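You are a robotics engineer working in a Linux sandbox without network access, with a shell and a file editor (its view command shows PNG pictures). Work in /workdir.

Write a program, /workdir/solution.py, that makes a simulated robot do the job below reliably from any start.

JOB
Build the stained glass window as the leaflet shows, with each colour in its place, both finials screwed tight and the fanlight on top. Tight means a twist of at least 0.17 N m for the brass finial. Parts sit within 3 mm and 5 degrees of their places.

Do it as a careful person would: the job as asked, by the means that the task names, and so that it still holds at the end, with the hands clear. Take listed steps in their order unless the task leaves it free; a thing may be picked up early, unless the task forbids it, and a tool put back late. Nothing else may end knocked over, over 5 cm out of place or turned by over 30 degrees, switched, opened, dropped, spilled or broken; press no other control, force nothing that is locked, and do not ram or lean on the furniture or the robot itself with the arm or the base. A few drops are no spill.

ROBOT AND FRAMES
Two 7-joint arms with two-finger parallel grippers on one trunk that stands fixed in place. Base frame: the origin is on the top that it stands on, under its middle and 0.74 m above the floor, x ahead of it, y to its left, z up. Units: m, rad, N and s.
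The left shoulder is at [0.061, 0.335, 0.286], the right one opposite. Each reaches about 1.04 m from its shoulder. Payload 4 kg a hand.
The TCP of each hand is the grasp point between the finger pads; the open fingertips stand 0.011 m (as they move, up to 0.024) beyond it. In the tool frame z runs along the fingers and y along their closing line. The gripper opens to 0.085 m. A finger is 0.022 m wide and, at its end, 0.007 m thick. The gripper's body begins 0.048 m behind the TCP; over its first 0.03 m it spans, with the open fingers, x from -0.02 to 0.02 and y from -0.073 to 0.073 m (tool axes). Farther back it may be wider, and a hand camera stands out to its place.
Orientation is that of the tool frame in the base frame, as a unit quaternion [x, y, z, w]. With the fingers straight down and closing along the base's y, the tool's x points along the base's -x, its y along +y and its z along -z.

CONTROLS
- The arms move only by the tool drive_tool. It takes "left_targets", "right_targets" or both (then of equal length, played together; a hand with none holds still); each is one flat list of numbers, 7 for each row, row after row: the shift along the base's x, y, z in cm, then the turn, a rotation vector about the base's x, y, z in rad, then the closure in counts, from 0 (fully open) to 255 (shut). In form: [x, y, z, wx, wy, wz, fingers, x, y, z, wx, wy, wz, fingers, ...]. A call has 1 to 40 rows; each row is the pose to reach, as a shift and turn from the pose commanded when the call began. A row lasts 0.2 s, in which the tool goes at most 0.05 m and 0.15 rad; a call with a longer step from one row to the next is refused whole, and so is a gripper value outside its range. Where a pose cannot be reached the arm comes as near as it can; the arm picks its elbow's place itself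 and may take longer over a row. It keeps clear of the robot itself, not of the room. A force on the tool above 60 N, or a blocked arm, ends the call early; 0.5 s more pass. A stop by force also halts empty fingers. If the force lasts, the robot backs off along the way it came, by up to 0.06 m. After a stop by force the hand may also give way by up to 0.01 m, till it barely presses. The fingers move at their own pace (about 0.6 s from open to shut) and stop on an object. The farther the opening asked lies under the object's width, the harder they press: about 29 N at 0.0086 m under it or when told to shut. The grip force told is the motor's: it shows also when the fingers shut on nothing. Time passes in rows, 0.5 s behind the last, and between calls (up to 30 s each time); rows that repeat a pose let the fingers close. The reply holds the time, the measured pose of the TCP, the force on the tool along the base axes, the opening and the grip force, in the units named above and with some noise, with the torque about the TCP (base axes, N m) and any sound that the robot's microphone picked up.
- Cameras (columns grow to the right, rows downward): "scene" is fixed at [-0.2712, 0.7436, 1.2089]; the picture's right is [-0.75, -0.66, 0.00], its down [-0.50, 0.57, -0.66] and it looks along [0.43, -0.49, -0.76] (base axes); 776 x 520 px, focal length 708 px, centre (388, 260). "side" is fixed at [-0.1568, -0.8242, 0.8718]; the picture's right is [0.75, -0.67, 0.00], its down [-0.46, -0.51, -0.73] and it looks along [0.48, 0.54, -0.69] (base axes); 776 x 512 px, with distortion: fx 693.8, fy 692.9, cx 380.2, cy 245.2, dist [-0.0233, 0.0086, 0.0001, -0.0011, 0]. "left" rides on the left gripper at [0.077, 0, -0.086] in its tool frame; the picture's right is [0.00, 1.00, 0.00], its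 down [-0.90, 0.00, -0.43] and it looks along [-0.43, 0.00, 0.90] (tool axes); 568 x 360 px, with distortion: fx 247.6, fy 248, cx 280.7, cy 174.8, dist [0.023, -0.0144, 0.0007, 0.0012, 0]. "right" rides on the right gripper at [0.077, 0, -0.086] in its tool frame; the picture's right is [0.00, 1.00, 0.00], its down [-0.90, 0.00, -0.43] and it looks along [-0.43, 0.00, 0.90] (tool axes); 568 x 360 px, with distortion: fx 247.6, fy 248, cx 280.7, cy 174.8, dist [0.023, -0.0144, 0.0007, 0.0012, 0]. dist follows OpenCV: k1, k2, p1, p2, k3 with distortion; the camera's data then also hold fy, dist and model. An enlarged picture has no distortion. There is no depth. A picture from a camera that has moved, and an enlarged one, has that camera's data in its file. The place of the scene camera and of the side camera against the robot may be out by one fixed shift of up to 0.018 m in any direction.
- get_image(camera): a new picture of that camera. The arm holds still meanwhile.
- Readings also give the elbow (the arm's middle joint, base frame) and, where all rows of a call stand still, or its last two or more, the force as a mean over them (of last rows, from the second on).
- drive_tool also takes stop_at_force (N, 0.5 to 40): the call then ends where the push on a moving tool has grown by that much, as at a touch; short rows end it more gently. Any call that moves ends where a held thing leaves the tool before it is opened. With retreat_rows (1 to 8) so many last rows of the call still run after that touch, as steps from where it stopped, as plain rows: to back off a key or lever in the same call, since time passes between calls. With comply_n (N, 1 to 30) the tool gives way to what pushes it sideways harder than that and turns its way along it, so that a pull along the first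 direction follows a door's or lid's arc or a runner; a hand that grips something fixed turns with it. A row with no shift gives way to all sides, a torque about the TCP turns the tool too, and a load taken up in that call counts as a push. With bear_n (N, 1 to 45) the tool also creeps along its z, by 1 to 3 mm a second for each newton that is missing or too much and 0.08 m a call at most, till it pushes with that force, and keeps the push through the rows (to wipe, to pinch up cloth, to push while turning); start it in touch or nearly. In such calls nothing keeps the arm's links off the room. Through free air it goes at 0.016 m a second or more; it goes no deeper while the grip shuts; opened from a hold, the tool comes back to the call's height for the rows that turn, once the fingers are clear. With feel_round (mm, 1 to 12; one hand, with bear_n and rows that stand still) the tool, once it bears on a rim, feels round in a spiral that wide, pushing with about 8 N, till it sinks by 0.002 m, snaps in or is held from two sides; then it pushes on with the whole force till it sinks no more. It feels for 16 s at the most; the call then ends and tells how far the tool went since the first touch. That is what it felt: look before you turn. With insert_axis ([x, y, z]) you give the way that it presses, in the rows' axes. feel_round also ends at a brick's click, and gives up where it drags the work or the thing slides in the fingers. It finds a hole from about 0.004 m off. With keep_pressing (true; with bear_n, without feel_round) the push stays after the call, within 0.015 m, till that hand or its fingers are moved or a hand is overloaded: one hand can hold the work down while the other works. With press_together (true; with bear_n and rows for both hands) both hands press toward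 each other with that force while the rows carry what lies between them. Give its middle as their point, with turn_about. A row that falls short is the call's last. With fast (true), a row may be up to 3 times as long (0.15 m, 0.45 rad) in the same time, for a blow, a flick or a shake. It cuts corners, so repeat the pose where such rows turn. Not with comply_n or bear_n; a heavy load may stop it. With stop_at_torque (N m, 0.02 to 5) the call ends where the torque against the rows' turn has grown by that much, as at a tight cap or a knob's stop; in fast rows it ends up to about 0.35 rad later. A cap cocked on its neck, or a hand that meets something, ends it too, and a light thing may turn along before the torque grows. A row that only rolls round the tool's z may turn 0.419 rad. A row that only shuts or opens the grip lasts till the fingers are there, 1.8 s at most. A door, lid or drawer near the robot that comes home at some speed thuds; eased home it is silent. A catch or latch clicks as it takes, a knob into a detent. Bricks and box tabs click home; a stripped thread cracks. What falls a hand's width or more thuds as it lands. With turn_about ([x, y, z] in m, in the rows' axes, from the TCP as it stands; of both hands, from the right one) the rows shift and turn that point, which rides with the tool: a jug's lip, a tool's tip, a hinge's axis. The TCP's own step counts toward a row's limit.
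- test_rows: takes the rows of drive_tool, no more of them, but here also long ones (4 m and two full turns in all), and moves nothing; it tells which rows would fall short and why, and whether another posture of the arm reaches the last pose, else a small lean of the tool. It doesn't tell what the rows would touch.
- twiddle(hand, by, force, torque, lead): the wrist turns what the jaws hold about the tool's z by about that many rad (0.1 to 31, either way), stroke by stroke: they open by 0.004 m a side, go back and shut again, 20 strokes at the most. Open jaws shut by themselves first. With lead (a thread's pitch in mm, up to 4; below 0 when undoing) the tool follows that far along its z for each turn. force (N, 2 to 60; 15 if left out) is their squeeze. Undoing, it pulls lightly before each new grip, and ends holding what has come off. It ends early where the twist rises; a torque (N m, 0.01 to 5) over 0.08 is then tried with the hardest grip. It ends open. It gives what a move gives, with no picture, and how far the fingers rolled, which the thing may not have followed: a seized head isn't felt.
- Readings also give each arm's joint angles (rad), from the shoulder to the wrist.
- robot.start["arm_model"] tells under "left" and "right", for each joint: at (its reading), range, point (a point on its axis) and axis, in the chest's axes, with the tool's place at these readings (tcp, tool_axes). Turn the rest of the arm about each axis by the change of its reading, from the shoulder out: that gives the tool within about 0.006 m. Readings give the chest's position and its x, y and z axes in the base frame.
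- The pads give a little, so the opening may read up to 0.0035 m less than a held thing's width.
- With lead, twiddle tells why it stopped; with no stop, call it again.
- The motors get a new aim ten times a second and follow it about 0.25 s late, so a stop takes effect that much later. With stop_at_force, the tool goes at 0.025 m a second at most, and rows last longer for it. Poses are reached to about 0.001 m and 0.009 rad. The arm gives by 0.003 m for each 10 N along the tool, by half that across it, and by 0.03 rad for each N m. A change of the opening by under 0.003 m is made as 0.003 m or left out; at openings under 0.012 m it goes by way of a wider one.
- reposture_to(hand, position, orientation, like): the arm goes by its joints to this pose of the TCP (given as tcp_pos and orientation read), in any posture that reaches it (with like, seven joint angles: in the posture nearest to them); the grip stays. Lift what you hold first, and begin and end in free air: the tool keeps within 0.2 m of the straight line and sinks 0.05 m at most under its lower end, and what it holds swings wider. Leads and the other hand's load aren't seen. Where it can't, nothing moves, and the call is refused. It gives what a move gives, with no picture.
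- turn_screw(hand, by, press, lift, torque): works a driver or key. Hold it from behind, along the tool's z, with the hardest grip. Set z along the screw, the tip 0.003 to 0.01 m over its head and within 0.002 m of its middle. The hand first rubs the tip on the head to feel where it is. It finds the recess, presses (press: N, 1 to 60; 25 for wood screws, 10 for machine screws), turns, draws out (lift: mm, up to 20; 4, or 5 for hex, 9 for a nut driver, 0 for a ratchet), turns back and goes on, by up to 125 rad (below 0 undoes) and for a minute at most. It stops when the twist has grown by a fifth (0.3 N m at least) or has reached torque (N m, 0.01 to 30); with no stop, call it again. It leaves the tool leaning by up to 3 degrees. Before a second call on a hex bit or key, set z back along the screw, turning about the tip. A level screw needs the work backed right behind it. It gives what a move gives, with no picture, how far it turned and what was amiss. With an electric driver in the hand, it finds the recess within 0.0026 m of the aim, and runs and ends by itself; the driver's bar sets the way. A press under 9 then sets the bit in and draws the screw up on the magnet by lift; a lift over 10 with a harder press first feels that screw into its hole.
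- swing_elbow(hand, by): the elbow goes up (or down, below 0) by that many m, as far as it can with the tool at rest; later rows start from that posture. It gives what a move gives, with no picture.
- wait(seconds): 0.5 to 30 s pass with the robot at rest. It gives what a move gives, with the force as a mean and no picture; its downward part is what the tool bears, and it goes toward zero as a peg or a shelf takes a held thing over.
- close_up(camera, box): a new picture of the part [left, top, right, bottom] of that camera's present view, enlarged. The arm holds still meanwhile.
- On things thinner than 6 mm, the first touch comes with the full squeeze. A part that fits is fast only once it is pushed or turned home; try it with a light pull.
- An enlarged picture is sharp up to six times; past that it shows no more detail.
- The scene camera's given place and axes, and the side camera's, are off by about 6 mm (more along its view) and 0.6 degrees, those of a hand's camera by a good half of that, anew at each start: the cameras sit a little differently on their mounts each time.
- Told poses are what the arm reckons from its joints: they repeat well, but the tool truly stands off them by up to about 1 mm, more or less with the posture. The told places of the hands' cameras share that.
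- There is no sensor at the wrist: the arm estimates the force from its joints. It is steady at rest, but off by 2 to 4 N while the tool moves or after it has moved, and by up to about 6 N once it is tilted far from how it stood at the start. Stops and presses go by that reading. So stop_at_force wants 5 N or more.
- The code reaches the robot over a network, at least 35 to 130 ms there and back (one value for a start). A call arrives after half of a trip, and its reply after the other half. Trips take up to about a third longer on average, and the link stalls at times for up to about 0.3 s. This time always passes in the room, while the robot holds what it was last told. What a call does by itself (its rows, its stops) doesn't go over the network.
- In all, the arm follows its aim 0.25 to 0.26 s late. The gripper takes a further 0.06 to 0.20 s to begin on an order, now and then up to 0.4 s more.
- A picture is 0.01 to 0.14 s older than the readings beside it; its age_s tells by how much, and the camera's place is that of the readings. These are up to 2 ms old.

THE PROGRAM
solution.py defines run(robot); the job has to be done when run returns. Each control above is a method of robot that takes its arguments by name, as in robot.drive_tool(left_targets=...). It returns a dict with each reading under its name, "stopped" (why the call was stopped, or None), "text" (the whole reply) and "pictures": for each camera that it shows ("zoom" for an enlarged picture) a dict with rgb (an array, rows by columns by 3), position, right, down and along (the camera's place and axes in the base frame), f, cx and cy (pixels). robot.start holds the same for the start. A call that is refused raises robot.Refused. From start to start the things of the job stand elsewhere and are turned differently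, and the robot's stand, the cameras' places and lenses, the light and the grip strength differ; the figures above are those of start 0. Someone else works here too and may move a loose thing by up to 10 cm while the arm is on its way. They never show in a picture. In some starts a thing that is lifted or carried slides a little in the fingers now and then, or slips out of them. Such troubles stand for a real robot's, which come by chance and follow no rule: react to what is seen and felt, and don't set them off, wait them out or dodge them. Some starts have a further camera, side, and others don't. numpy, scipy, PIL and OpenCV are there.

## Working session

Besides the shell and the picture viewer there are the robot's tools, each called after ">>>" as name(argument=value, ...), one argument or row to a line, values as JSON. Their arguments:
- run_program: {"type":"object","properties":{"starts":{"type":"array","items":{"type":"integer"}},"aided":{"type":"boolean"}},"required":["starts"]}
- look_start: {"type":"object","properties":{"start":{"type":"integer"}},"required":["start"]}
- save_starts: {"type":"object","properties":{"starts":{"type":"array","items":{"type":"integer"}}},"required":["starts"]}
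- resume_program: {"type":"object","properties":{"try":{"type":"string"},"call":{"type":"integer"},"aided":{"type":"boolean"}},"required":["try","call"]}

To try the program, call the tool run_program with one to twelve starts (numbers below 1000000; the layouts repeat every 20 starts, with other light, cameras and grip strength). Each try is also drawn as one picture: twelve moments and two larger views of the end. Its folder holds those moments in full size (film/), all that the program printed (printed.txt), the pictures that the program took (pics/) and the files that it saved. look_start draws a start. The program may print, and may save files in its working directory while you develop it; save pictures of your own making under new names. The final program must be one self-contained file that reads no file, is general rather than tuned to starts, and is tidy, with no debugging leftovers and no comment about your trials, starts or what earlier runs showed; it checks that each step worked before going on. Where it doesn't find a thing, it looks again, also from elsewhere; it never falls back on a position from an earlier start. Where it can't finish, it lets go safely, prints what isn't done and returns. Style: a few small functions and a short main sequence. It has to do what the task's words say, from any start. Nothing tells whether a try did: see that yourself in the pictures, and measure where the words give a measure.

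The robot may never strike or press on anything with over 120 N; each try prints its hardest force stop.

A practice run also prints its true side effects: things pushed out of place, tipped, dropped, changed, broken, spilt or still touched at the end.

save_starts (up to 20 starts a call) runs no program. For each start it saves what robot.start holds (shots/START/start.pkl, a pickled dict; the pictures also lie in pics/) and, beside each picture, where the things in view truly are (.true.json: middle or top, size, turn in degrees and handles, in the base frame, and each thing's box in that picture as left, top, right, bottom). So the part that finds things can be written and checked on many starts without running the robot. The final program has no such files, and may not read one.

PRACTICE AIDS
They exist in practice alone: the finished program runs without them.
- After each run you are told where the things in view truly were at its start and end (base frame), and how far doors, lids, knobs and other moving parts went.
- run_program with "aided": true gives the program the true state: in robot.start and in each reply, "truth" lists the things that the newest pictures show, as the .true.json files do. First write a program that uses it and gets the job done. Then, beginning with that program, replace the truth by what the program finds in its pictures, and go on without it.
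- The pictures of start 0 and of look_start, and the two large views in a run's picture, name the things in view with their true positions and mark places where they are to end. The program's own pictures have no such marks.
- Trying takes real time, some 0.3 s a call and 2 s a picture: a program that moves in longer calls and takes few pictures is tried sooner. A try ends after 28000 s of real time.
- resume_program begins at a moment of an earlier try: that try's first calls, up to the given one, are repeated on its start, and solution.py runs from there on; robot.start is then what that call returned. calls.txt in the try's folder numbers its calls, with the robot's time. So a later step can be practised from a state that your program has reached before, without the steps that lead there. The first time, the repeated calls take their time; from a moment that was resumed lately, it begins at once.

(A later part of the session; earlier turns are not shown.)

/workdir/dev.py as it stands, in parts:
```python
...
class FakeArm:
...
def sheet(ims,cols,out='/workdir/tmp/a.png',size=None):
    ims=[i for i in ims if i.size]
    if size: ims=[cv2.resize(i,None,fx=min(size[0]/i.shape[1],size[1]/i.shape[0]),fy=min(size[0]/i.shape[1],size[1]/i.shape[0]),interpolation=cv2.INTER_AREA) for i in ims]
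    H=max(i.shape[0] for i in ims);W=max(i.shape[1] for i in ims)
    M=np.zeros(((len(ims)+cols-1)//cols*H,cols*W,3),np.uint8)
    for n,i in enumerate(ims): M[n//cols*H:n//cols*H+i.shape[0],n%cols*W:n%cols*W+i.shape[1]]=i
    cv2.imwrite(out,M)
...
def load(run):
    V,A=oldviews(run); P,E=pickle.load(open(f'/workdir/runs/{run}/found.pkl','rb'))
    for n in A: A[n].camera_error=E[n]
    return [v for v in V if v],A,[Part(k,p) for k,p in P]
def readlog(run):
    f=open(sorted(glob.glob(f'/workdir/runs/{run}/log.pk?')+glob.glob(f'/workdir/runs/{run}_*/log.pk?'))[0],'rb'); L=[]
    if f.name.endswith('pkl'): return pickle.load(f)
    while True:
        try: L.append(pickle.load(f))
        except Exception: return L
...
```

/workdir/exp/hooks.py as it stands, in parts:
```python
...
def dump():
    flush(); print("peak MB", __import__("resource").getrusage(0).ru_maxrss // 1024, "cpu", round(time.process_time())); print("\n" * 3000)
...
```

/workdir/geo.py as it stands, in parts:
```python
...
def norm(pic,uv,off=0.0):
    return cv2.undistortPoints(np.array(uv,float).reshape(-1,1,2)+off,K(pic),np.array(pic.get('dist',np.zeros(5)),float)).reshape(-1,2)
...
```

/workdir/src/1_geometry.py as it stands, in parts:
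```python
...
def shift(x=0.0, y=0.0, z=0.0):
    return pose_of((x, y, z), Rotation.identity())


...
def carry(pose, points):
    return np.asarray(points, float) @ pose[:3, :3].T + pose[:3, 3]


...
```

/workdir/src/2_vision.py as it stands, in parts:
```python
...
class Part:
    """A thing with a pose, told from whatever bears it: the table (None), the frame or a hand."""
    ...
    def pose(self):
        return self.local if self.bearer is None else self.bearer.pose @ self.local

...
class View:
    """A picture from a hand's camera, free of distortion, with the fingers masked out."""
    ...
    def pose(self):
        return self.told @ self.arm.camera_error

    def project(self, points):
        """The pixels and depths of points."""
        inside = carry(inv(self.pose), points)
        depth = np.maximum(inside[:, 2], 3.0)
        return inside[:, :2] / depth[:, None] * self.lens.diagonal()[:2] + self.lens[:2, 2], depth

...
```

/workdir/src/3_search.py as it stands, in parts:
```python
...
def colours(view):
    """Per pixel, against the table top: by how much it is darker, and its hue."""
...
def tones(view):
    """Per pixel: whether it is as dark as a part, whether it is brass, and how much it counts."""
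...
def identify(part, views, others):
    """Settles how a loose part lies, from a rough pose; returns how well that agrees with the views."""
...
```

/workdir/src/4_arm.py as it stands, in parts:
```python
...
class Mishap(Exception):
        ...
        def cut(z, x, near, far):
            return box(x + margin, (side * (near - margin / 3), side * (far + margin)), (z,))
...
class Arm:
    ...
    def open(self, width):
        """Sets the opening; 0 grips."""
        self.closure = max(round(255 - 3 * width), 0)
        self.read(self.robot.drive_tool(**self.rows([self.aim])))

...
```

View /workdir/tmp/a.png

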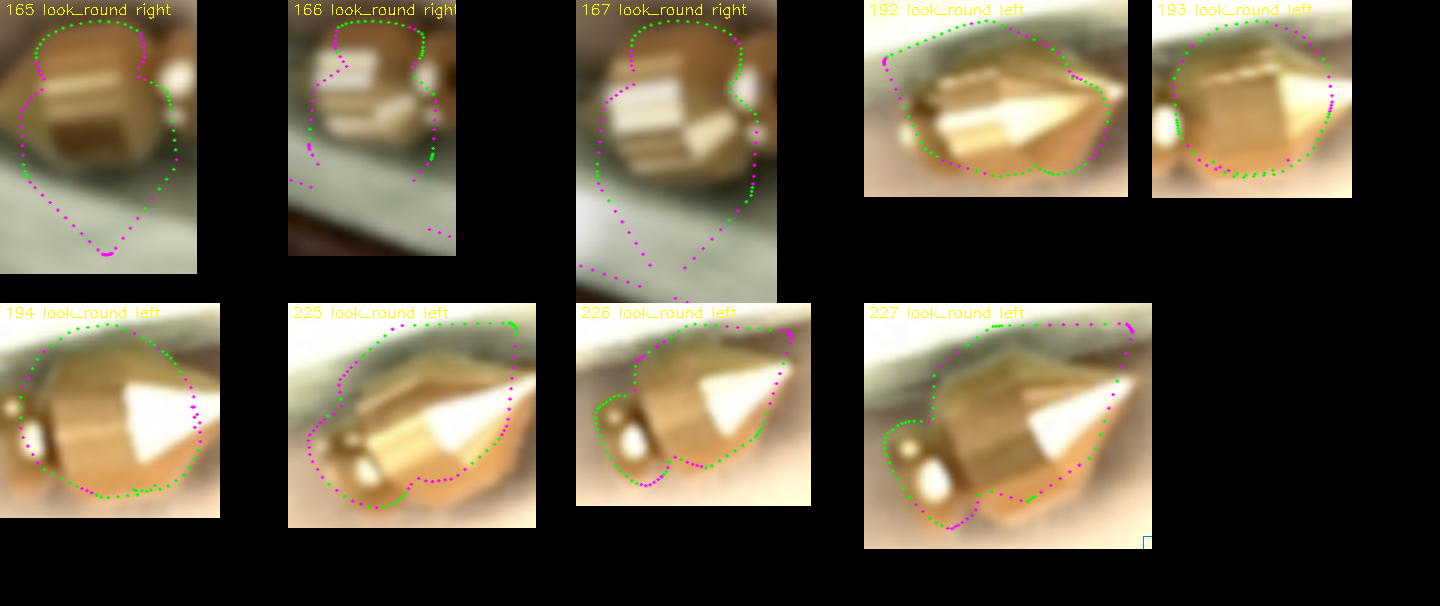

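```bash
cd /workdir && cat > tmp/fin_cases.py <<'EOF'
# collect finial inspections
from dev import *
import os
C=[]
for d in sorted(glob.glob('runs/02[5-9]_*')+glob.glob('runs/03[15]_*')):
    L=readlog(os.path.basename(d)); group=[]
    for i,e in enumerate(L):
        if e['tag']!='look_round': group=[]; continue
        group.append((i,e))
        if 'after' in e and len(group)>=2:
            tip=carry(e['pose'],(0,0,82)); S=group[0][1]['before']
            P=[(norm(Part(k,p).middle-tip),n) for n,(k,p,*_) in enumerate(S) if k in('finial','bar','pane','rail','fanlight')]
            dist,n=min(P)
            if S[n][0]=='finial' and dist<50: C.append(dict(run=os.path.basename(d),idx=[g[0] for g in group],entries=[g[1] for g in group],n=n))
            group=[]
pickle.dump(C,open('tmp/fin_cases.pkl','wb')); print(len(C))
EOF
./py tmp/fin_cases.py; cat > tmp/t76.py <<'EOF'
from dev import *
C=pickle.load(open('tmp/fin_cases.pkl','rb'))
def views_of(c):
    V=[];a=FakeArm(c['entries'][0]['hand'])
    for e in c['entries']:
        a.pose=e['pose'];a.width=e['width'];a.camera_error=e['error'];V.append(View(e['pic'],a))
    return V
ims=[]
sel=[c for c in C if c['run']=='035_start76'][4:14:3]+C[3:100:22]
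for c in sel:
    v=views_of(c)[-1]; k,p,*_=c['entries'][0]['before'][c['n']]; P=Part(k,p)
    m=v.project([P.middle])[0][0].astype(int); x0=max(m[0]-45,0); y0=max(m[1]-45,0); cut=lambda I:cv2.resize(I[y0:y0+90,x0:x0+90],(180,180))
    lg=np.log(v.rgb+4.); gb=lg[...,1]-lg[...,2]; rg=lg[...,0]-lg[...,1]
    g=lambda I,lo,hi:np.dstack([np.uint8(np.clip((I-lo)/(hi-lo),0,1)*255)]*3)
    ims+=[cut(v.rgb[...,::-1]),cut(g(gb-rg,-.3,.7)),cut(g(gb,0,1)),cut(g(gb-.5*np.abs(rg-.2),0,1))]
sheet(ims,8)
EOF
./py tmp/t76.py
```

```text
237
```

View /workdir/tmp/a.png

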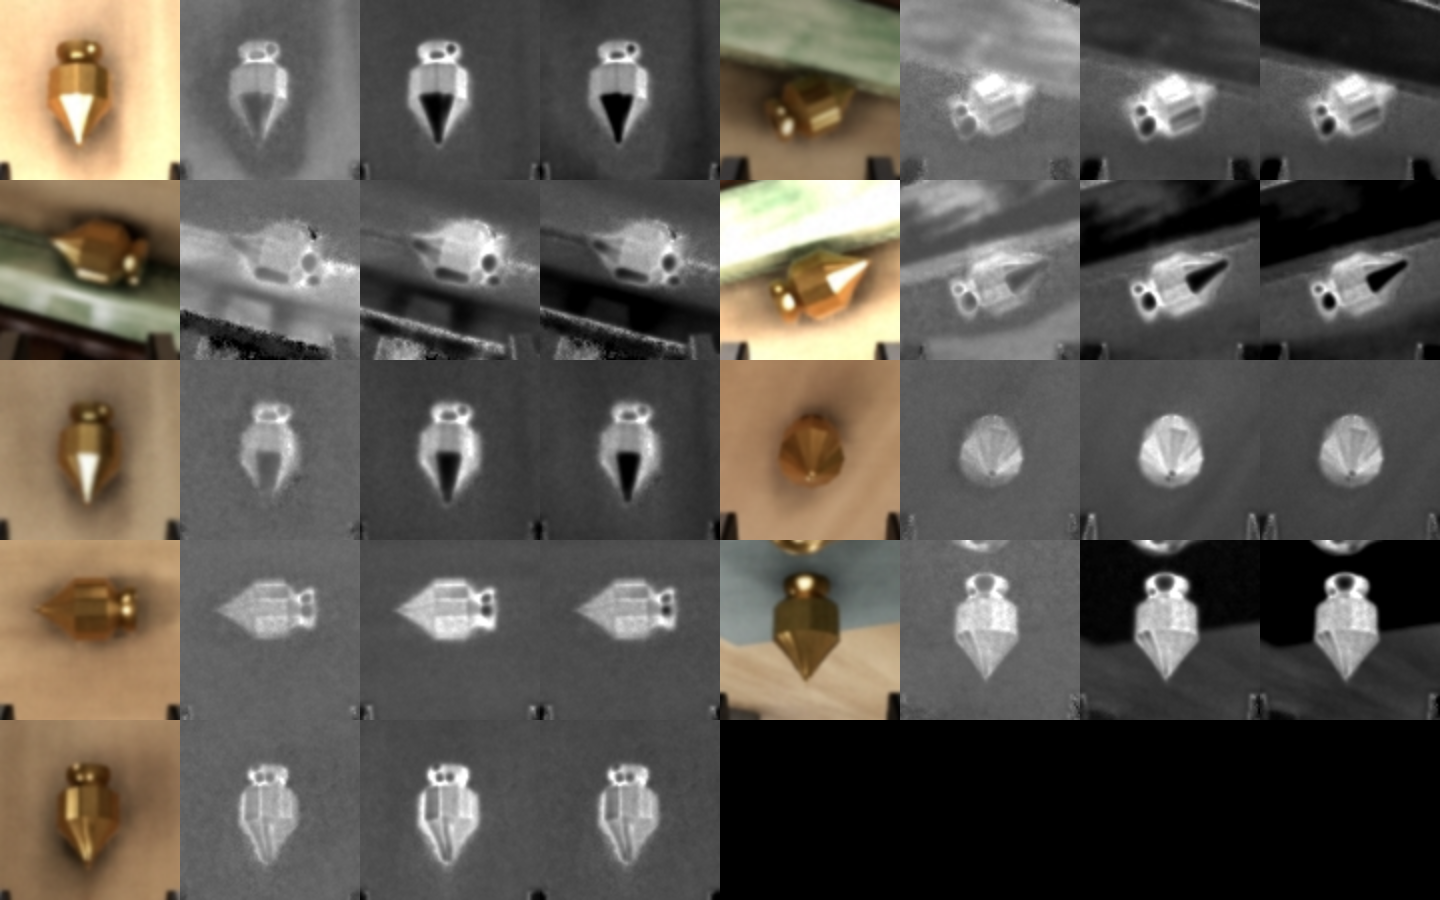

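```bash
cd /workdir && cat > tmp/t77.py <<'EOF'
import sys,time,dev
from dev import *
C=pickle.load(open('tmp/fin_cases.pkl','rb'))
seen=Counter(); S=[]
for c in C:
    seen[c['run']]+=1
    if seen[c['run']]<=4 or c['run']=='035_start76' and seen[c['run']]%2: S.append(c)
def views_of(c):
    V=[];a=FakeArm(c['entries'][0]['hand'])
    for e in c['entries']:
        a.pose=e['pose'];a.width=e['width'];a.camera_error=e['error'];v=View(e['pic'],a); V.append(v)
        lg=np.log(v.rgb+np.float32(4)); v.gb=lg[...,1]-lg[...,2]; v.tint0=v.tint
    return V
eo=dev.edge_offsets
def eo2(view,pixels,normals,reach,part):
    steps = np.arange(-np.ceil(reach.max()) - 2.5, np.ceil(reach.max()) + 2.6, 0.5)
    lines = (pixels[:, None] + normals[:, None] * steps[:, None]).astype(np.float32)
    gb=cv2.remap(view.gb, lines, None, cv2.INTER_LINEAR, borderMode=cv2.BORDER_REPLICATE)
    change=gb[:,1:-5]-gb[:,5:-1]
    peaks = (change[:, 1:-1] >= change[:, :-2]) & (change[:, 1:-1] > change[:, 2:])
    inner=np.maximum(gb[:,:-8],gb[:,2:-6])
    merit=peaks*np.clip(change[:,1:-1],0,1)*np.clip((inner-0.45)/0.15,0,1)*np.clip((0.65-gb[:,8:])/0.2,0,1)*np.maximum(1 - (steps[4:-4] / (reach[:, None] + 0.5)) ** 2, 0)
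    rows, best = np.arange(len(pixels)), merit.argmax(1)
    return np.where(merit.max(1) > 0.06, steps[best+4]+0.3, np.nan)
out=[]
for c in S[int(sys.argv[1])::2]:
    V=views_of(c); sc=c['entries'][0]['before']; R=[]
    for var in range(3):
        for v in V: v.tint=v.tint0 if var==0 else -v.gb
        dev.edge_offsets=eo2 if var==2 else eo
        P=[Part(k,p.copy()) for k,p,*_ in sc]; part=P[c['n']]
        q=identify(part,V,P); R.append((q,part.middle,part.pose[:3,2],part.bottom))
    out.append((c['run'],c['idx'],R))
pickle.dump(out,open(f'tmp/t77_{sys.argv[1]}.pkl','wb'))
EOF
time (./py tmp/t77.py 0 & ./py tmp/t77.py 1; wait); cat > tmp/t78.py <<'EOF'
import pickle,numpy as np
np.set_printoptions(precision=2,suppress=True,linewidth=200)
O=sorted(pickle.load(open('tmp/t77_0.pkl','rb'))+pickle.load(open('tmp/t77_1.pkl','rb')),key=lambda o:(o[0],o[1]))
Q=np.array([[r[0] for r in o[2]] for o in O]); print(len(O),Q.mean(0),np.percentile(Q,10,axis=0))
for run,idx,R in O:
    d=max(np.linalg.norm(r[1]-R[0][1]) for r in R); a=max(np.degrees(np.arccos(np.clip(r[2]@R[0][2],-1,1))) for r in R)
    if d>1.5 or a>10 or min(r[0] for r in R)<0.65: print(run,idx[0],R[0][1][:2].round(),' | '.join('q%.2f z%.1f b%.1f t%3.0f y%4.0f'%(r[0],r[1][2],r[3],np.degrees(np.arccos(r[2][2])),np.degrees(np.arctan2(r[2][1],r[2][0]))) for r in R))
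EOF
./py tmp/t78.py
```

```text
145 [0.95 0.98 0.77] [0.86 0.87 0.62]
025_start30 108 [325. 269.] q0.98 z20.5 b7.9 t 94 y -76 | q0.98 z20.6 b8.1 t 94 y -76 | q0.67 z16.3 b3.6 t 99 y -77
025_start30 111 [325. 269.] q0.97 z19.7 b7.1 t 96 y -77 | q0.99 z19.7 b7.1 t 96 y -77 | q0.72 z20.7 b0.0 t  8 y   5
025_start30 114 [324. 268.] q0.91 z19.8 b7.1 t 97 y -76 | q0.92 z20.0 b7.4 t 95 y -76 | q0.72 z21.3 b0.0 t 15 y 147
025_start30 117 [515. 104.] q0.91 z12.6 b0.0 t 87 y  88 | q0.87 z12.5 b0.1 t 91 y  87 | q0.63 z13.7 b0.0 t 75 y  91
025_start32 108 [291. 275.] q1.03 z26.9 b7.1 t  1 y-106 | q1.06 z26.9 b7.1 t  1 y-107 | q0.84 z24.5 b4.3 t  4 y -66
025_start32 113 [249. 377.] q0.92 z20.8 b8.3 t 88 y -84 | q0.93 z20.8 b8.3 t 88 y -84 | q0.69 z20.3 b7.2 t 83 y -82
025_start34 108 [290. 275.] q1.05 z26.5 b6.7 t  1 y  74 | q1.05 z26.5 b6.7 t  0 y  67 | q0.74 z24.3 b3.9 t  5 y -31
025_start34 111 [290. 274.] q1.05 z26.6 b6.8 t  1 y -82 | q1.07 z26.6 b6.8 t  1 y -84 | q0.80 z23.3 b2.7 t  7 y -96
025_start34 116 [257. 367.] q0.89 z20.6 b8.1 t 89 y 100 | q0.94 z20.6 b8.3 t 90 y 100 | q0.74 z21.5 b0.0 t 19 y  57
025_start35 109 [290. 276.] q1.04 z27.3 b7.5 t  1 y 165 | q1.05 z27.4 b7.6 t  1 y 165 | q0.83 z24.7 b4.4 t  4 y -65
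025_start35 114 [238. 369.] q1.07 z21.3 b8.8 t 92 y-137 | q1.08 z21.2 b8.7 t 93 y-137 | q0.77 z20.1 b7.5 t 96 y-139
025_start37 111 [290. 275.] q1.03 z26.2 b6.3 t  2 y-102 | q1.01 z26.3 b6.4 t  2 y -96 | q0.72 z23.1 b2.4 t  8 y -82
025_start37 119 [280. 401.] q0.92 z20.6 b8.3 t 89 y -75 | q0.96 z20.6 b8.3 t 90 y -75 | q0.60 z18.4 b4.8 t 77 y -75
025_start38 110 [289. 275.] q1.05 z27.1 b7.3 t  1 y-121 | q1.06 z27.1 b7.3 t  1 y-122 | q0.67 z22.1 b1.2 t  9 y -52
025_start38 115 [260. 382.] q0.93 z20.2 b7.1 t 83 y  48 | q1.02 z20.3 b7.3 t 84 y  48 | q0.62 z21.7 b7.8 t 75 y  44
025_start38 118 [261. 383.] q0.87 z20.4 b8.1 t 90 y  48 | q0.97 z20.5 b8.2 t 90 y  48 | q0.67 z21.5 b0.0 t 18 y  20
026_start0 58 [290. 275.] q1.02 z26.8 b7.0 t  1 y  47 | q1.06 z27.0 b7.1 t  1 y  67 | q0.74 z24.8 b4.8 t  2 y -73
026_start0 61 [290. 275.] q1.00 z27.2 b7.4 t  1 y 125 | q0.99 z27.3 b7.5 t  1 y 131 | q0.76 z24.3 b3.5 t  8 y -90
026_start0 66 [283. 328.] q0.97 z19.6 b7.2 t 91 y -78 | q0.98 z19.5 b7.2 t 91 y -78 | q0.85 z21.1 b0.0 t 13 y-152
026_start0 69 [283. 327.] q0.94 z19.9 b7.6 t 90 y -78 | q0.93 z20.0 b6.7 t 80 y -77 | q0.75 z18.2 b5.0 t 81 y -80
026_start38 58 [289. 275.] q1.04 z27.8 b8.0 t  1 y-135 | q1.04 z27.8 b8.0 t  1 y-136 | q0.66 z22.7 b1.8 t 10 y -93
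026_start38 63 [261. 382.] q0.90 z21.2 b8.8 t 91 y  47 | q0.91 z21.2 b8.9 t 89 y  48 | q0.73 z20.4 b7.8 t 96 y-127
026_start38 66 [261. 382.] q0.86 z21.6 b8.5 t 83 y  47 | q0.97 z21.6 b8.5 t 83 y  47 | q0.60 z21.7 b5.7 t 67 y  42
027_start47 195 [221. 369.] q0.94 z19.8 b7.4 t 91 y -37 | q0.98 z19.8 b7.4 t 91 y -37 | q0.66 z20.8 b0.0 t  9 y 102
027_start47 220 [ 421. -288.] q0.95 z13.3 b0.9 t124 y 113 | q0.96 z13.3 b1.0 t124 y 113 | q0.91 z12.5 b0.0 t127 y 112
027_start47 241 [225. 261.] q1.08 z20.2 b7.7 t 93 y 175 | q1.07 z20.2 b7.8 t 93 y 175 | q0.87 z17.8 b5.0 t101 y 176
027_start53 157 [241. 275.] q0.94 z27.0 b6.9 t  4 y -12 | q0.95 z27.1 b6.9 t  3 y -11 | q0.70 z22.1 b9.5 t 94 y 156
027_start53 163 [240. 274.] q1.07 z26.5 b6.4 t  3 y -93 | q1.06 z26.5 b6.4 t  3 y -94 | q0.90 z24.9 b12.2 t 99 y  83
027_start59 157 [300. 392.] q0.90 z20.1 b7.7 t 93 y 101 | q0.93 z20.2 b7.7 t 93 y 101 | q0.75 z21.0 b0.0 t 11 y 144
027_start59 160 [299. 393.] q0.96 z20.2 b7.8 t 89 y 102 | q1.01 z20.1 b7.7 t 92 y 102 | q0.67 z19.7 b6.8 t 85 y  96
028_start44 119 [268.  23.] q0.94 z13.0 b0.6 t 89 y-139 | q0.97 z13.0 b0.5 t 88 y-139 | q0.68 z12.8 b0.0 t 99 y-141
028_start47 111 [220. 369.] q0.93 z20.6 b8.3 t 90 y -36 | q0.99 z20.5 b8.1 t 90 y -37 | q0.66 z17.8 b3.3 t 73 y -35
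028_start47 122 [223. 261.] q1.10 z19.3 b6.9 t 91 y 175 | q1.09 z19.3 b6.9 t 92 y 175 | q0.89 z17.7 b5.1 t 97 y 174
028_start53 131 [278. 349.] q0.93 z20.4 b7.6 t 85 y  50 | q1.01 z20.4 b7.5 t 85 y  50 | q0.78 z20.0 b5.9 t 74 y  51
028_start53 134 [279. 349.] q0.96 z18.8 b6.4 t 91 y  48 | q1.02 z19.0 b6.6 t 91 y  48 | q0.75 z18.6 b5.1 t 78 y  53
029_start61 114 [245. 327.] q0.93 z22.3 b9.9 t 89 y  -6 | q0.94 z22.3 b9.8 t 89 y  -6 | q0.74 z21.6 b6.8 t 72 y  -4
029_start62 119 [250. 364.] q1.07 z19.7 b7.4 t 91 y 153 | q1.07 z19.8 b7.4 t 91 y 153 | q0.84 z18.4 b5.8 t 95 y 155
029_start63 114 [290. 275.] q1.04 z27.3 b7.3 t  2 y  83 | q1.06 z27.3 b7.4 t  2 y  84 | q0.68 z23.4 b3.3 t  3 y -79
029_start63 119 [291. 345.] q1.02 z27.8 b8.0 t  1 y  74 | q1.05 z27.6 b7.8 t  1 y  82 | q0.61 z24.9 b4.1 t  9 y -35
029_start63 122 [291. 345.] q1.06 z27.5 b7.6 t  2 y-107 | q1.08 z27.5 b7.6 t  2 y-109 | q0.62 z26.8 b6.5 t  5 y   5
029_start63 125 [291. 344.] q1.10 z27.0 b6.8 t  3 y -96 | q1.10 z27.0 b6.8 t  3 y -96 | q0.71 z25.8 b5.1 t  8 y-101
029_start64 114 [314. 350.] q0.98 z20.9 b8.5 t 91 y 100 | q1.03 z21.4 b8.5 t 85 y 100 | q0.79 z21.1 b7.8 t 80 y 100
029_start65 192 [289. 276.] q1.02 z26.9 b7.1 t  1 y -49 | q1.02 z26.9 b7.1 t  1 y -51 | q0.71 z22.6 b1.6 t 11 y -89
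029_start65 197 [204. 377.] q0.81 z12.4 b0.0 t 89 y-104 | q0.82 z12.5 b0.0 t 89 y-104 | q0.41 z15.2 b0.2 t 71 y  67
029_start65 221 [309. 372.] q1.01 z19.6 b7.2 t127 y  44 | q1.04 z19.5 b7.1 t127 y  45 | q0.60 z20.6 b0.0 t  7 y-164
031_start66 162 [282.  71.] q0.88 z12.3 b0.0 t 90 y  42 | q0.90 z12.3 b0.0 t 90 y  43 | q0.60 z12.9 b0.0 t105 y  43
031_start70 108 [272. 337.] q0.88 z22.0 b9.4 t 88 y 125 | q0.97 z21.8 b9.4 t 91 y 126 | q0.84 z21.3 b0.1 t 36 y 104
031_start70 111 [273. 335.] q0.94 z21.5 b9.2 t 91 y 126 | q1.04 z21.6 b9.3 t 90 y 126 | q0.78 z20.5 b8.0 t 92 y 125
031_start70 114 [273. 336.] q0.99 z21.4 b8.9 t 93 y 125 | q1.02 z21.3 b8.9 t 93 y 125 | q0.67 z19.4 b6.7 t 97 y 124
035_start72 114 [290. 275.] q1.05 z27.5 b7.7 t  1 y-178 | q1.06 z27.5 b7.7 t  1 y 176 | q0.74 z24.5 b3.8 t  8 y -95
035_start72 140 [249. 377.] q1.00 z19.1 b6.6 t 95 y -86 | q1.02 z19.2 b6.6 t 94 y -86 | q0.83 z20.9 b0.0 t 10 y   3
035_start72 143 [249. 378.] q0.98 z19.8 b6.6 t 82 y -86 | q1.00 z19.2 b6.1 t 83 y -86 | q0.77 z18.0 b4.3 t 76 y -84
035_start73 153 [278. 348.] q0.93 z20.8 b8.1 t 86 y  49 | q1.01 z20.9 b8.1 t 85 y  49 | q0.76 z19.8 b5.6 t 73 y  49
035_start73 156 [279. 349.] q0.96 z20.7 b8.4 t 90 y  48 | q1.02 z20.8 b8.4 t 91 y  48 | q0.68 z19.6 b5.9 t 76 y  52
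035_start73 164 [241. 276.] q1.13 z26.4 b6.6 t  1 y  94 | q1.13 z26.4 b6.6 t  1 y  94 | q0.83 z25.7 b5.6 t  3 y  50
035_start74 192 [290. 275.] q1.04 z26.9 b7.0 t  1 y  89 | q1.08 z26.8 b7.0 t  1 y  82 | q0.64 z24.7 b4.3 t  5 y -97
035_start74 197 [257. 368.] q0.96 z19.4 b7.0 t 92 y 100 | q0.98 z19.5 b7.1 t 92 y 100 | q0.70 z20.6 b8.1 t 89 y  92
035_start74 200 [258. 367.] q0.94 z20.3 b7.9 t 91 y  99 | q0.98 z20.4 b8.0 t 91 y  99 | q0.61 z19.9 b0.0 t  2 y-154
035_start75 111 [290. 274.] q1.02 z27.5 b7.8 t  0 y-152 | q1.04 z27.5 b7.7 t  1 y-132 | q0.82 z24.9 b4.5 t  5 y -71
035_start76 111 [290. 275.] q1.04 z27.0 b7.1 t  2 y  77 | q1.07 z27.1 b7.1 t  2 y  84 | q0.60 z24.7 b4.3 t  5 y -89
035_start76 114 [290. 274.] q1.06 z27.4 b7.7 t  0 y-123 | q1.07 z27.3 b7.6 t  1 y-137 | q0.66 z23.6 b2.9 t  8 y -93
035_start76 137 [ 380. -105.] q0.99 z213.4 b193.1 t  5 y -34 | q1.07 z213.8 b193.6 t  4 y 140 | q0.69 z211.8 b191.8 t  3 y 132
035_start76 141 [272. 354.] q1.08 z21.0 b8.5 t 93 y-155 | q1.09 z21.0 b8.5 t 94 y-155 | q0.72 z19.8 b7.3 t 95 y-154
035_start76 168 [436. -34.] q0.57 z13.3 b0.7 t 96 y-159 | q0.64 z12.3 b0.0 t 91 y-156 | q0.44 z22.4 b0.8 t 23 y-145
035_start76 192 [442.   0.] q0.76 z22.5 b2.0 t  7 y-145 | q0.77 z22.4 b2.0 t  6 y-147 | q0.76 z13.6 b0.0 t 76 y  87
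035_start76 198 [449.   2.] q0.71 z22.0 b0.5 t 31 y  30 | q0.75 z20.3 b7.6 t 86 y 152 | q0.42 z24.0 b11.1 t106 y-130
035_start76 204 [445.   2.] q0.64 z14.7 b1.8 t 85 y -28 | q0.71 z14.4 b1.4 t 84 y -29 | q0.63 z12.7 b0.0 t 97 y 112
035_start76 228 [443.   1.] q0.68 z18.6 b1.9 t 64 y -43 | q0.76 z13.4 b1.0 t 92 y 129 | q0.50 z20.6 b0.0 t  7 y -14
035_start76 234 [442.   0.] q0.52 z22.0 b0.8 t 14 y 131 | q0.58 z21.4 b0.3 t 13 y-167 | q0.44 z23.8 b3.3 t  7 y-140
035_start76 240 [436.  -2.] q0.58 z14.7 b0.0 t 72 y 118 | q0.70 z14.0 b1.2 t101 y 131 | q0.64 z12.4 b0.0 t 92 y  98
035_start76 264 [443.  -1.] q0.70 z23.0 b2.5 t  6 y -86 | q0.62 z20.0 b0.0 t  2 y-145 | q0.61 z13.4 b0.2 t 82 y 102
035_start76 288 [442.   1.] q0.68 z24.2 b3.0 t 13 y-142 | q0.70 z22.4 b1.1 t 14 y-174 | q0.76 z12.5 b0.0 t 88 y 104
035_start76 294 [440.  -0.] q0.58 z21.9 b0.3 t 24 y-163 | q0.58 z21.6 b0.0 t 28 y-153 | q0.61 z12.6 b0.0 t 88 y 112
035_start76 300 [445.   4.] q0.62 z21.7 b0.7 t 12 y  40 | q0.48 z21.0 b0.0 t 11 y  61 | q0.66 z14.4 b0.0 t135 y-166
035_start76 324 [439.   1.] q0.62 z16.3 b1.2 t 71 y 111 | q0.67 z13.5 b0.0 t 78 y  17 | q0.62 z12.3 b0.0 t125 y 148
035_start77 132 [290. 275.] q1.06 z26.8 b7.0 t  1 y-152 | q1.05 z26.9 b7.1 t  1 y-170 | q0.84 z25.1 b5.0 t  3 y -55
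035_start77 137 [281. 402.] q0.92 z20.7 b8.1 t 88 y -73 | q0.92 z20.7 b8.1 t 88 y -73 | q0.76 z19.8 b7.4 t 89 y -77
real	2m23.136s
user	4m41.897s
sys	0m0.700s
```

```bash
cd /workdir && cat > tmp/t77.py <<'EOF'
import sys,time,dev
from dev import *
C=pickle.load(open('tmp/fin_cases.pkl','rb'))
seen=Counter(); S=[]
for c in C:
    seen[c['run']]+=1
    if seen[c['run']] in (2,3) or c['run']=='035_start76': S.append(c)
def views_of(c):
    V=[];a=FakeArm(c['entries'][0]['hand'])
    for e in c['entries']:
        a.pose=e['pose'];a.width=e['width'];a.camera_error=e['error'];v=View(e['pic'],a); V.append(v)
        lg=np.log(v.rgb+np.float32(4)); v.gb=lg[...,1]-lg[...,2]; v.tint0=v.tint; v.rel=np.float32(colours(v)[1][...,1])
    return V
eo=dev.edge_offsets; g0=dev.guesses
def make(lo,const):
  def eo2(view,pixels,normals,reach,part):
    steps = np.arange(-np.ceil(reach.max()) - 2.5, np.ceil(reach.max()) + 2.6, 0.5)
    lines = (pixels[:, None] + normals[:, None] * steps[:, None]).astype(np.float32)
    rgb, tint = (np.float32(cv2.remap(image, lines, None, cv2.INTER_LINEAR, borderMode=cv2.BORDER_REPLICATE)) for image in (view.rgb, np.maximum(view.rel,lo)))
    change = norm(rgb[:, 5:-1] - rgb[:, 1:-5], axis=2)
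    inner, outer = rgb[:, 2:-6], rgb[:, 6:-2]
    contrast = change[:, 1:-1] / (norm(inner + outer, axis=2) + 35)
    fading = np.maximum(tint[:, :-8], tint[:, 2:-6]) - tint[:, 8:]
    likely = np.clip(fading / 0.2 + const * (outer[..., 2] > inner[..., 2]), 0, 1)
    peaks = (change[:, 1:-1] >= change[:, :-2]) & (change[:, 1:-1] > change[:, 2:])
    merit = peaks * contrast * likely * np.maximum(1 - (steps[4:-4] / (reach[:, None] + 0.5)) ** 2, 0)
    rows, best = np.arange(len(pixels)), merit.argmax(1)
    before, peak, after = (change[rows, best + k] for k in range(3))
    offsets = steps[best + 4] + 0.25 * (after - before) / np.maximum(2 * peak - before - after, 1e-6)
    return np.where(merit.max(1) > 0.03, offsets, np.nan)
  return eo2
def g1(part):
    G=g0(part)
    return G+[shift(z=-Part('finial',p).bottom)@p for p in G[2:] if 3<Part('finial',p).bottom<20]
out=[]
for c in S[int(sys.argv[1])::2]:
    V=views_of(c); sc=c['entries'][0]['before']; R=[]
    for e,g in ((eo,g0),(make(0.15,0),g1),(make(0.15,0.1),g1),(make(0.25,0),g1)):
        dev.edge_offsets=e; dev.guesses=g
        P=[Part(k,p.copy()) for k,p,*_ in sc]; part=P[c['n']]
        q=identify(part,V,P); R.append((q,part.middle,part.pose[:3,2],part.bottom))
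    out.append((c['run'],c['idx'],R))
pickle.dump(out,open(f'tmp/t77_{sys.argv[1]}.pkl','wb'))
EOF
time (./py tmp/t77.py 0 & ./py tmp/t77.py 1; wait); ./py tmp/t78.py
```

```text
94 [0.88 0.72 0.75 0.58] [0.6  0.53 0.58 0.42]
025_start30 111 [325. 269.] q0.97 z19.7 b7.1 t 96 y -77 | q0.67 z23.4 b2.2 t 14 y  57 | q0.71 z20.4 b4.2 t 66 y -74 | q0.49 z21.0 b0.0 t 11 y -45
025_start30 114 [324. 268.] q0.91 z19.8 b7.1 t 97 y -76 | q0.66 z21.4 b0.4 t 11 y 149 | q0.67 z21.8 b0.7 t 12 y 144 | q0.43 z22.4 b0.9 t 18 y 164
025_start32 113 [249. 377.] q0.92 z20.8 b8.3 t 88 y -84 | q0.72 z20.9 b8.1 t 85 y -84 | q0.76 z20.9 b8.2 t 87 y -85 | q0.55 z21.2 b5.1 t 67 y -66
025_start34 111 [290. 274.] q1.05 z26.6 b6.8 t  1 y -82 | q0.66 z26.6 b6.7 t  1 y-147 | q0.80 z26.6 b6.8 t  1 y-150 | q0.47 z27.0 b6.0 t 11 y -86
025_start34 116 [257. 367.] q0.89 z20.6 b8.1 t 89 y 100 | q0.71 z19.8 b7.4 t 92 y  99 | q0.72 z19.7 b7.2 t 93 y  99 | q0.62 z21.2 b0.1 t 12 y  -2
025_start37 116 [280. 402.] q0.87 z21.3 b8.1 t 82 y -74 | q0.76 z21.2 b8.2 t 83 y -75 | q0.80 z21.2 b8.2 t 83 y -75 | q0.56 z21.3 b8.0 t 81 y -75
025_start37 119 [280. 401.] q0.92 z20.6 b8.3 t 89 y -75 | q0.67 z20.9 b5.6 t 70 y -74 | q0.69 z20.8 b5.4 t 69 y -75 | q0.48 z21.6 b4.2 t 61 y -78
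025_start38 115 [260. 382.] q0.93 z20.2 b7.1 t 83 y  48 | q0.61 z20.8 b7.2 t 77 y  47 | q0.65 z20.7 b7.1 t 77 y  47 | q0.44 z18.5 b5.9 t 95 y  58
025_start38 118 [261. 383.] q0.87 z20.4 b8.1 t 90 y  48 | q0.68 z20.0 b7.6 t 92 y  48 | q0.73 z20.2 b7.8 t 91 y  48 | q0.56 z21.6 b0.0 t 21 y  83
026_start0 61 [290. 275.] q1.00 z27.2 b7.4 t  1 y 125 | q0.65 z26.4 b6.5 t  2 y-112 | q0.72 z26.8 b7.1 t  1 y-105 | q0.45 z21.6 b0.0 t 23 y -50
026_start0 66 [283. 328.] q0.97 z19.6 b7.2 t 91 y -78 | q0.80 z22.2 b1.3 t 10 y 178 | q0.82 z22.0 b0.6 t 17 y-148 | q0.66 z22.6 b1.8 t  9 y 174
026_start38 63 [261. 382.] q0.90 z21.2 b8.8 t 91 y  47 | q0.67 z21.2 b8.6 t 87 y  48 | q0.75 z21.2 b8.6 t 87 y  48 | q0.43 z20.5 b6.6 t 75 y  50
026_start38 66 [261. 382.] q0.86 z21.6 b8.5 t 83 y  47 | q0.70 z20.5 b7.9 t 87 y  48 | q0.72 z20.8 b8.0 t 86 y  48 | q0.41 z16.5 b3.7 t101 y  53
027_start41 262 [510.  28.] q0.91 z19.8 b0.0 t  1 y -76 | q0.68 z19.8 b-0.0 t  1 y -78 | q0.72 z19.7 b-0.0 t  1 y 173 | q0.51 z21.5 b0.0 t 19 y -70
027_start47 220 [ 421. -288.] q0.95 z13.3 b0.9 t124 y 113 | q0.79 z13.5 b0.0 t 79 y 137 | q0.80 z13.5 b0.0 t 79 y 137 | q0.68 z13.5 b0.0 t 78 y 138
027_start51 175 [243.  65.] q0.91 z12.5 b0.0 t 93 y-116 | q0.80 z13.0 b0.6 t 90 y-116 | q0.82 z12.9 b0.6 t 90 y-116 | q0.60 z13.2 b0.6 t 88 y-117
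027_start59 160 [299. 393.] q0.96 z20.2 b7.8 t 89 y 102 | q0.70 z20.2 b7.8 t 89 y 102 | q0.73 z20.3 b7.8 t 89 y 102 | q0.55 z13.7 b1.1 t119 y -91
027_start59 163 [300. 393.] q0.88 z19.8 b7.5 t 91 y 101 | q0.81 z20.3 b7.7 t 87 y 101 | q0.84 z20.2 b7.6 t 88 y 101 | q0.64 z20.4 b7.8 t 87 y 100
028_start41 123 [508. -59.] q0.95 z19.7 b-0.0 t  1 y 155 | q0.65 z19.8 b0.0 t  1 y  67 | q0.68 z19.8 b0.0 t  1 y  86 | q0.53 z19.9 b-0.0 t  2 y  79
028_start41 128 [208. -18.] q0.97 z12.5 b0.0 t 94 y -98 | q0.75 z12.5 b0.0 t 93 y -98 | q0.78 z12.6 b0.0 t 94 y -98 | q0.62 z12.5 b0.0 t 94 y -98
028_start42 117 [277.  95.] q1.01 z19.7 b0.0 t  1 y 144 | q0.81 z19.8 b0.0 t  1 y-107 | q0.84 z19.8 b-0.0 t  1 y-101 | q0.56 z20.0 b-0.0 t  2 y-121
028_start44 114 [521.  88.] q0.97 z19.7 b0.0 t  0 y -34 | q0.57 z19.8 b0.0 t  1 y -22 | q0.62 z19.8 b-0.0 t  1 y  -3 | q0.42 z21.4 b0.0 t 16 y -73
028_start47 114 [409.  79.] q0.93 z19.9 b-0.0 t  2 y-130 | q0.81 z20.0 b0.0 t  2 y-109 | q0.86 z20.0 b0.0 t  2 y-112 | q0.61 z19.8 b0.0 t  1 y-121
028_start53 126 [461.  82.] q0.97 z19.9 b0.0 t  2 y 174 | q0.60 z19.8 b0.0 t  1 y 144 | q0.62 z19.8 b0.0 t  1 y 135 | q0.50 z19.8 b-0.0 t  1 y  97
029_start61 120 [509. -60.] q1.04 z19.8 b0.0 t  1 y-161 | q0.71 z19.7 b0.0 t  0 y 149 | q0.77 z19.8 b-0.0 t  1 y-171 | q0.49 z19.7 b-0.0 t  0 y-108
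029_start63 119 [291. 345.] q1.02 z27.8 b8.0 t  1 y  74 | q0.60 z27.5 b7.6 t  1 y -48 | q0.71 z27.7 b8.0 t  0 y  38 | q0.44 z25.9 b5.6 t  4 y -37
029_start63 122 [291. 345.] q1.06 z27.5 b7.6 t  2 y-107 | q0.57 z27.6 b7.7 t  2 y -93 | q0.63 z27.6 b7.6 t  2 y-100 | q0.48 z28.2 b7.5 t  8 y  -5
029_start64 120 [519.  88.] q1.03 z19.7 b-0.0 t  0 y-170 | q0.60 z19.7 b0.0 t  0 y 125 | q0.66 z19.7 b0.0 t  0 y 144 | q0.51 z21.4 b0.0 t 17 y -75
029_start65 197 [204. 377.] q0.81 z12.4 b0.0 t 89 y-104 | q0.67 z12.3 b0.0 t 90 y-104 | q0.71 z12.4 b0.0 t 89 y-103 | q0.54 z12.3 b0.0 t 90 y-103
029_start65 200 [205. 377.] q0.85 z12.3 b0.0 t 90 y-104 | q0.73 z12.4 b0.0 t 89 y-105 | q0.74 z12.4 b0.0 t 89 y-105 | q0.65 z12.5 b0.0 t 89 y-104
031_start70 114 [273. 336.] q0.99 z21.4 b8.9 t 93 y 125 | q0.76 z21.3 b8.9 t 92 y 125 | q0.79 z21.3 b8.8 t 93 y 125 | q0.60 z21.2 b8.7 t 93 y 125
031_start71 117 [516. 101.] q0.85 z13.1 b0.5 t 88 y  91 | q0.69 z13.1 b0.6 t 88 y  92 | q0.71 z13.2 b0.7 t 88 y  92 | q0.55 z13.1 b0.6 t 88 y  92
031_start71 120 [516.  -7.] q0.90 z19.9 b0.0 t  2 y -87 | q0.50 z19.9 b0.0 t  2 y -84 | q0.50 z20.0 b0.0 t  2 y -83 | q0.34 z19.7 b0.0 t  1 y  -7
035_start72 135 [282.   4.] q0.95 z19.8 b0.0 t  1 y-176 | q0.66 z19.9 b0.0 t  1 y-167 | q0.71 z19.9 b0.0 t  1 y 163 | q0.47 z12.9 b0.0 t112 y  48
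035_start72 140 [249. 377.] q1.00 z19.1 b6.6 t 95 y -86 | q0.85 z21.4 b0.3 t 12 y   6 | q0.88 z19.1 b6.6 t 95 y -86 | q0.77 z19.0 b6.4 t 95 y -86
035_start73 159 [460.  82.] q0.98 z19.7 b-0.0 t  0 y-145 | q0.64 z19.7 b-0.0 t  0 y  32 | q0.70 z19.7 b0.0 t  0 y   2 | q0.45 z21.3 b0.0 t 15 y -76
035_start74 200 [258. 367.] q0.94 z20.3 b7.9 t 91 y  99 | q0.76 z20.9 b8.4 t 88 y  98 | q0.81 z20.9 b8.4 t 88 y  99 | q0.59 z21.1 b8.5 t 87 y  98
035_start75 116 [237. 368.] q1.06 z20.6 b8.1 t 93 y-137 | q0.89 z20.4 b8.0 t 93 y-137 | q0.93 z20.4 b7.9 t 93 y-137 | q0.52 z20.9 b8.3 t 95 y-139
035_start76 114 [290. 274.] q1.06 z27.4 b7.7 t  0 y-123 | q0.64 z27.3 b7.5 t  1 y-121 | q0.81 z27.0 b7.2 t  1 y-113 | q0.52 z27.0 b5.9 t 12 y -91
035_start76 165 [443. -31.] q0.59 z23.9 b2.3 t 21 y-134 | q0.61 z14.2 b1.4 t 99 y 131 | q0.60 z14.2 b1.5 t 99 y 131 | q0.49 z15.2 b2.4 t106 y 144
035_start76 168 [436. -34.] q0.57 z13.3 b0.7 t 96 y-159 | q0.67 z14.3 b1.7 t 96 y 129 | q0.65 z14.4 b1.8 t 95 y 129 | q0.53 z13.3 b0.7 t 97 y 130
035_start76 171 [442. -29.] q0.78 z20.3 b0.0 t  5 y 155 | q0.48 z21.3 b-0.0 t 15 y   7 | q0.57 z20.9 b0.4 t  6 y  90 | q0.43 z20.7 b0.0 t  8 y  39
035_start76 192 [442.   0.] q0.76 z22.5 b2.0 t  7 y-145 | q0.53 z12.5 b0.0 t 88 y  88 | q0.58 z21.0 b0.5 t  6 y 122 | q0.39 z22.3 b1.2 t 12 y 125
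035_start76 195 [445.  -1.] q0.53 z24.2 b11.3 t112 y-132 | q0.59 z12.5 b0.0 t 93 y  96 | q0.68 z12.4 b0.0 t124 y 168 | q0.54 z18.2 b2.7 t 69 y   3
035_start76 198 [449.   2.] q0.71 z22.0 b0.5 t 31 y  30 | q0.51 z12.9 b0.2 t 98 y -65 | q0.59 z12.9 b0.0 t110 y 130 | q0.44 z12.6 b0.0 t120 y 141
035_start76 201 [441.  -0.] q0.59 z22.5 b0.9 t 23 y-167 | q0.75 z12.8 b0.3 t 93 y 104 | q0.73 z12.8 b0.4 t 93 y 105 | q0.58 z13.1 b0.0 t129 y-153
035_start76 204 [445.   2.] q0.64 z14.7 b1.8 t 85 y -28 | q0.69 z12.8 b0.0 t101 y 129 | q0.70 z12.8 b0.0 t101 y 129 | q0.56 z13.1 b0.2 t108 y 117
035_start76 225 [441.   5.] q0.66 z20.9 b7.6 t 80 y 109 | q0.45 z12.5 b0.0 t 93 y 105 | q0.42 z12.7 b0.0 t 97 y 104 | q0.28 z20.6 b7.4 t 81 y  84
035_start76 228 [443.   1.] q0.68 z18.6 b1.9 t 64 y -43 | q0.38 z13.2 b0.3 t110 y  42 | q0.41 z17.5 b4.6 t 85 y-116 | q0.31 z17.2 b4.5 t 87 y-117
035_start76 231 [449.   1.] q0.54 z26.1 b9.6 t 65 y  28 | q0.56 z13.0 b0.6 t 89 y 104 | q0.62 z13.7 b0.1 t 78 y  -7 | q0.52 z14.7 b0.3 t 73 y  -5
035_start76 234 [442.   0.] q0.52 z22.0 b0.8 t 14 y 131 | q0.64 z12.7 b0.0 t117 y-159 | q0.64 z12.7 b0.0 t118 y-159 | q0.49 z17.2 b0.0 t 62 y  -3
035_start76 237 [442.   1.] q0.71 z22.9 b2.0 t  9 y 166 | q0.54 z12.6 b0.0 t 95 y 105 | q0.56 z12.6 b0.0 t 95 y 105 | q0.39 z12.7 b0.0 t 98 y 106
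035_start76 240 [436.  -2.] q0.58 z14.7 b0.0 t 72 y 118 | q0.77 z17.0 b0.0 t 63 y  -7 | q0.77 z17.1 b0.0 t 62 y  -8 | q0.60 z17.0 b0.0 t 63 y  -8
035_start76 261 [444.   1.] q0.67 z13.9 b1.5 t 93 y -29 | q0.65 z12.5 b0.0 t121 y 173 | q0.67 z12.6 b0.0 t120 y 171 | q0.60 z12.6 b0.0 t119 y 171
035_start76 264 [443.  -1.] q0.70 z23.0 b2.5 t  6 y -86 | q0.35 z12.4 b0.0 t 91 y -91 | q0.34 z12.7 b0.0 t 98 y  -1 | q0.30 z17.0 b4.5 t 93 y-116
035_start76 267 [487.  34.] q0.15 z12.5 b0.0 t 93 y -35 | q0.15 z12.5 b0.0 t 93 y -35 | q0.15 z12.5 b0.0 t 93 y -35 | q0.15 z12.5 b0.0 t 93 y -35
035_start76 288 [442.   1.] q0.68 z24.2 b3.0 t 13 y-142 | q0.65 z12.3 b0.0 t 91 y 105 | q0.66 z12.5 b0.0 t 93 y 106 | q0.44 z12.6 b0.0 t 95 y 106
035_start76 291 [444.  -0.] q0.72 z21.2 b0.7 t  6 y-129 | q0.45 z12.9 b0.0 t108 y 130 | q0.50 z12.9 b0.0 t109 y 130 | q0.43 z21.6 b0.5 t 12 y   6
035_start76 294 [440.  -0.] q0.58 z21.9 b0.3 t 24 y-163 | q0.68 z12.5 b0.0 t 93 y 108 | q0.68 z12.5 b0.0 t 93 y 107 | q0.53 z13.1 b0.2 t106 y 128
035_start76 297 [446.   2.] q0.59 z22.6 b1.7 t 11 y -20 | q0.72 z12.8 b0.0 t112 y 125 | q0.73 z12.9 b0.0 t112 y 124 | q0.55 z12.7 b0.0 t116 y 126
035_start76 300 [445.   4.] q0.62 z21.7 b0.7 t 12 y  40 | q0.70 z13.0 b0.0 t 84 y  99 | q0.71 z13.0 b0.0 t 83 y  99 | q0.56 z13.3 b0.0 t 81 y  97
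035_start76 303 [444.   4.] q0.63 z21.0 b0.0 t 11 y  -8 | q0.58 z12.6 b0.0 t 96 y 107 | q0.59 z12.6 b0.0 t 95 y 107 | q0.40 z12.9 b0.0 t110 y-178
035_start76 324 [439.   1.] q0.62 z16.3 b1.2 t 71 y 111 | q0.68 z13.0 b0.0 t 83 y  97 | q0.68 z13.0 b0.0 t 84 y  97 | q0.60 z13.0 b0.0 t 84 y  96
035_start76 327 [443.  -0.] q0.69 z22.3 b1.8 t  6 y -78 | q0.36 z13.7 b1.2 t 94 y -72 | q0.43 z16.6 b3.8 t103 y -71 | q0.40 z16.7 b4.2 t 88 y-117
035_start77 137 [281. 402.] q0.92 z20.7 b8.1 t 88 y -73 | q0.81 z20.6 b8.0 t 87 y -74 | q0.82 z20.6 b8.0 t 87 y -73 | q0.65 z20.3 b7.4 t 84 y -72
035_start77 140 [281. 401.] q0.99 z20.5 b8.1 t 89 y -75 | q0.88 z20.5 b8.1 t 90 y -75 | q0.92 z20.5 b8.1 t 90 y -75 | q0.70 z20.8 b6.2 t 72 y -75
real	4m22.869s
user	8m29.540s
sys	0m0.797s
```

```bash
cd /workdir && cat > tmp/t76.py <<'EOF'
from dev import *
C=pickle.load(open('tmp/fin_cases.pkl','rb'))
def views_of(c):
    V=[];a=FakeArm(c['entries'][0]['hand'])
    for e in c['entries']:
        a.pose=e['pose'];a.width=e['width'];a.camera_error=e['error'];V.append(View(e['pic'],a))
    return V
ims=[]
sel=[c for c in C if c['run']=='035_start76'][6:26:2]+C[3:200:25]
for c in sel:
    v=views_of(c)[-1]; k,p,*_=c['entries'][0]['before'][c['n']]; P=Part(k,p)
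    m=v.project([P.middle])[0][0].astype(int); x0=max(m[0]-45,0); y0=max(m[1]-45,0); cut=lambda I:cv2.resize(I[y0:y0+90,x0:x0+90],(150,150))
    h=colours(v)[1]; rg=h[...,0]; gb=h[...,1]
    g=lambda I,lo,hi:np.dstack([np.uint8(np.clip((I-lo)/(hi-lo),0,1)*255)]*3)
    ims+=[cut(v.rgb[...,::-1]),cut(g(tones(v)[...,1],0,255)),cut(g(np.minimum(gb-0.1+np.minimum(rg,0),gb-rg),0,.14))]
sheet(ims,9)
EOF
./py tmp/t76.py
```

```text
(no output)
```

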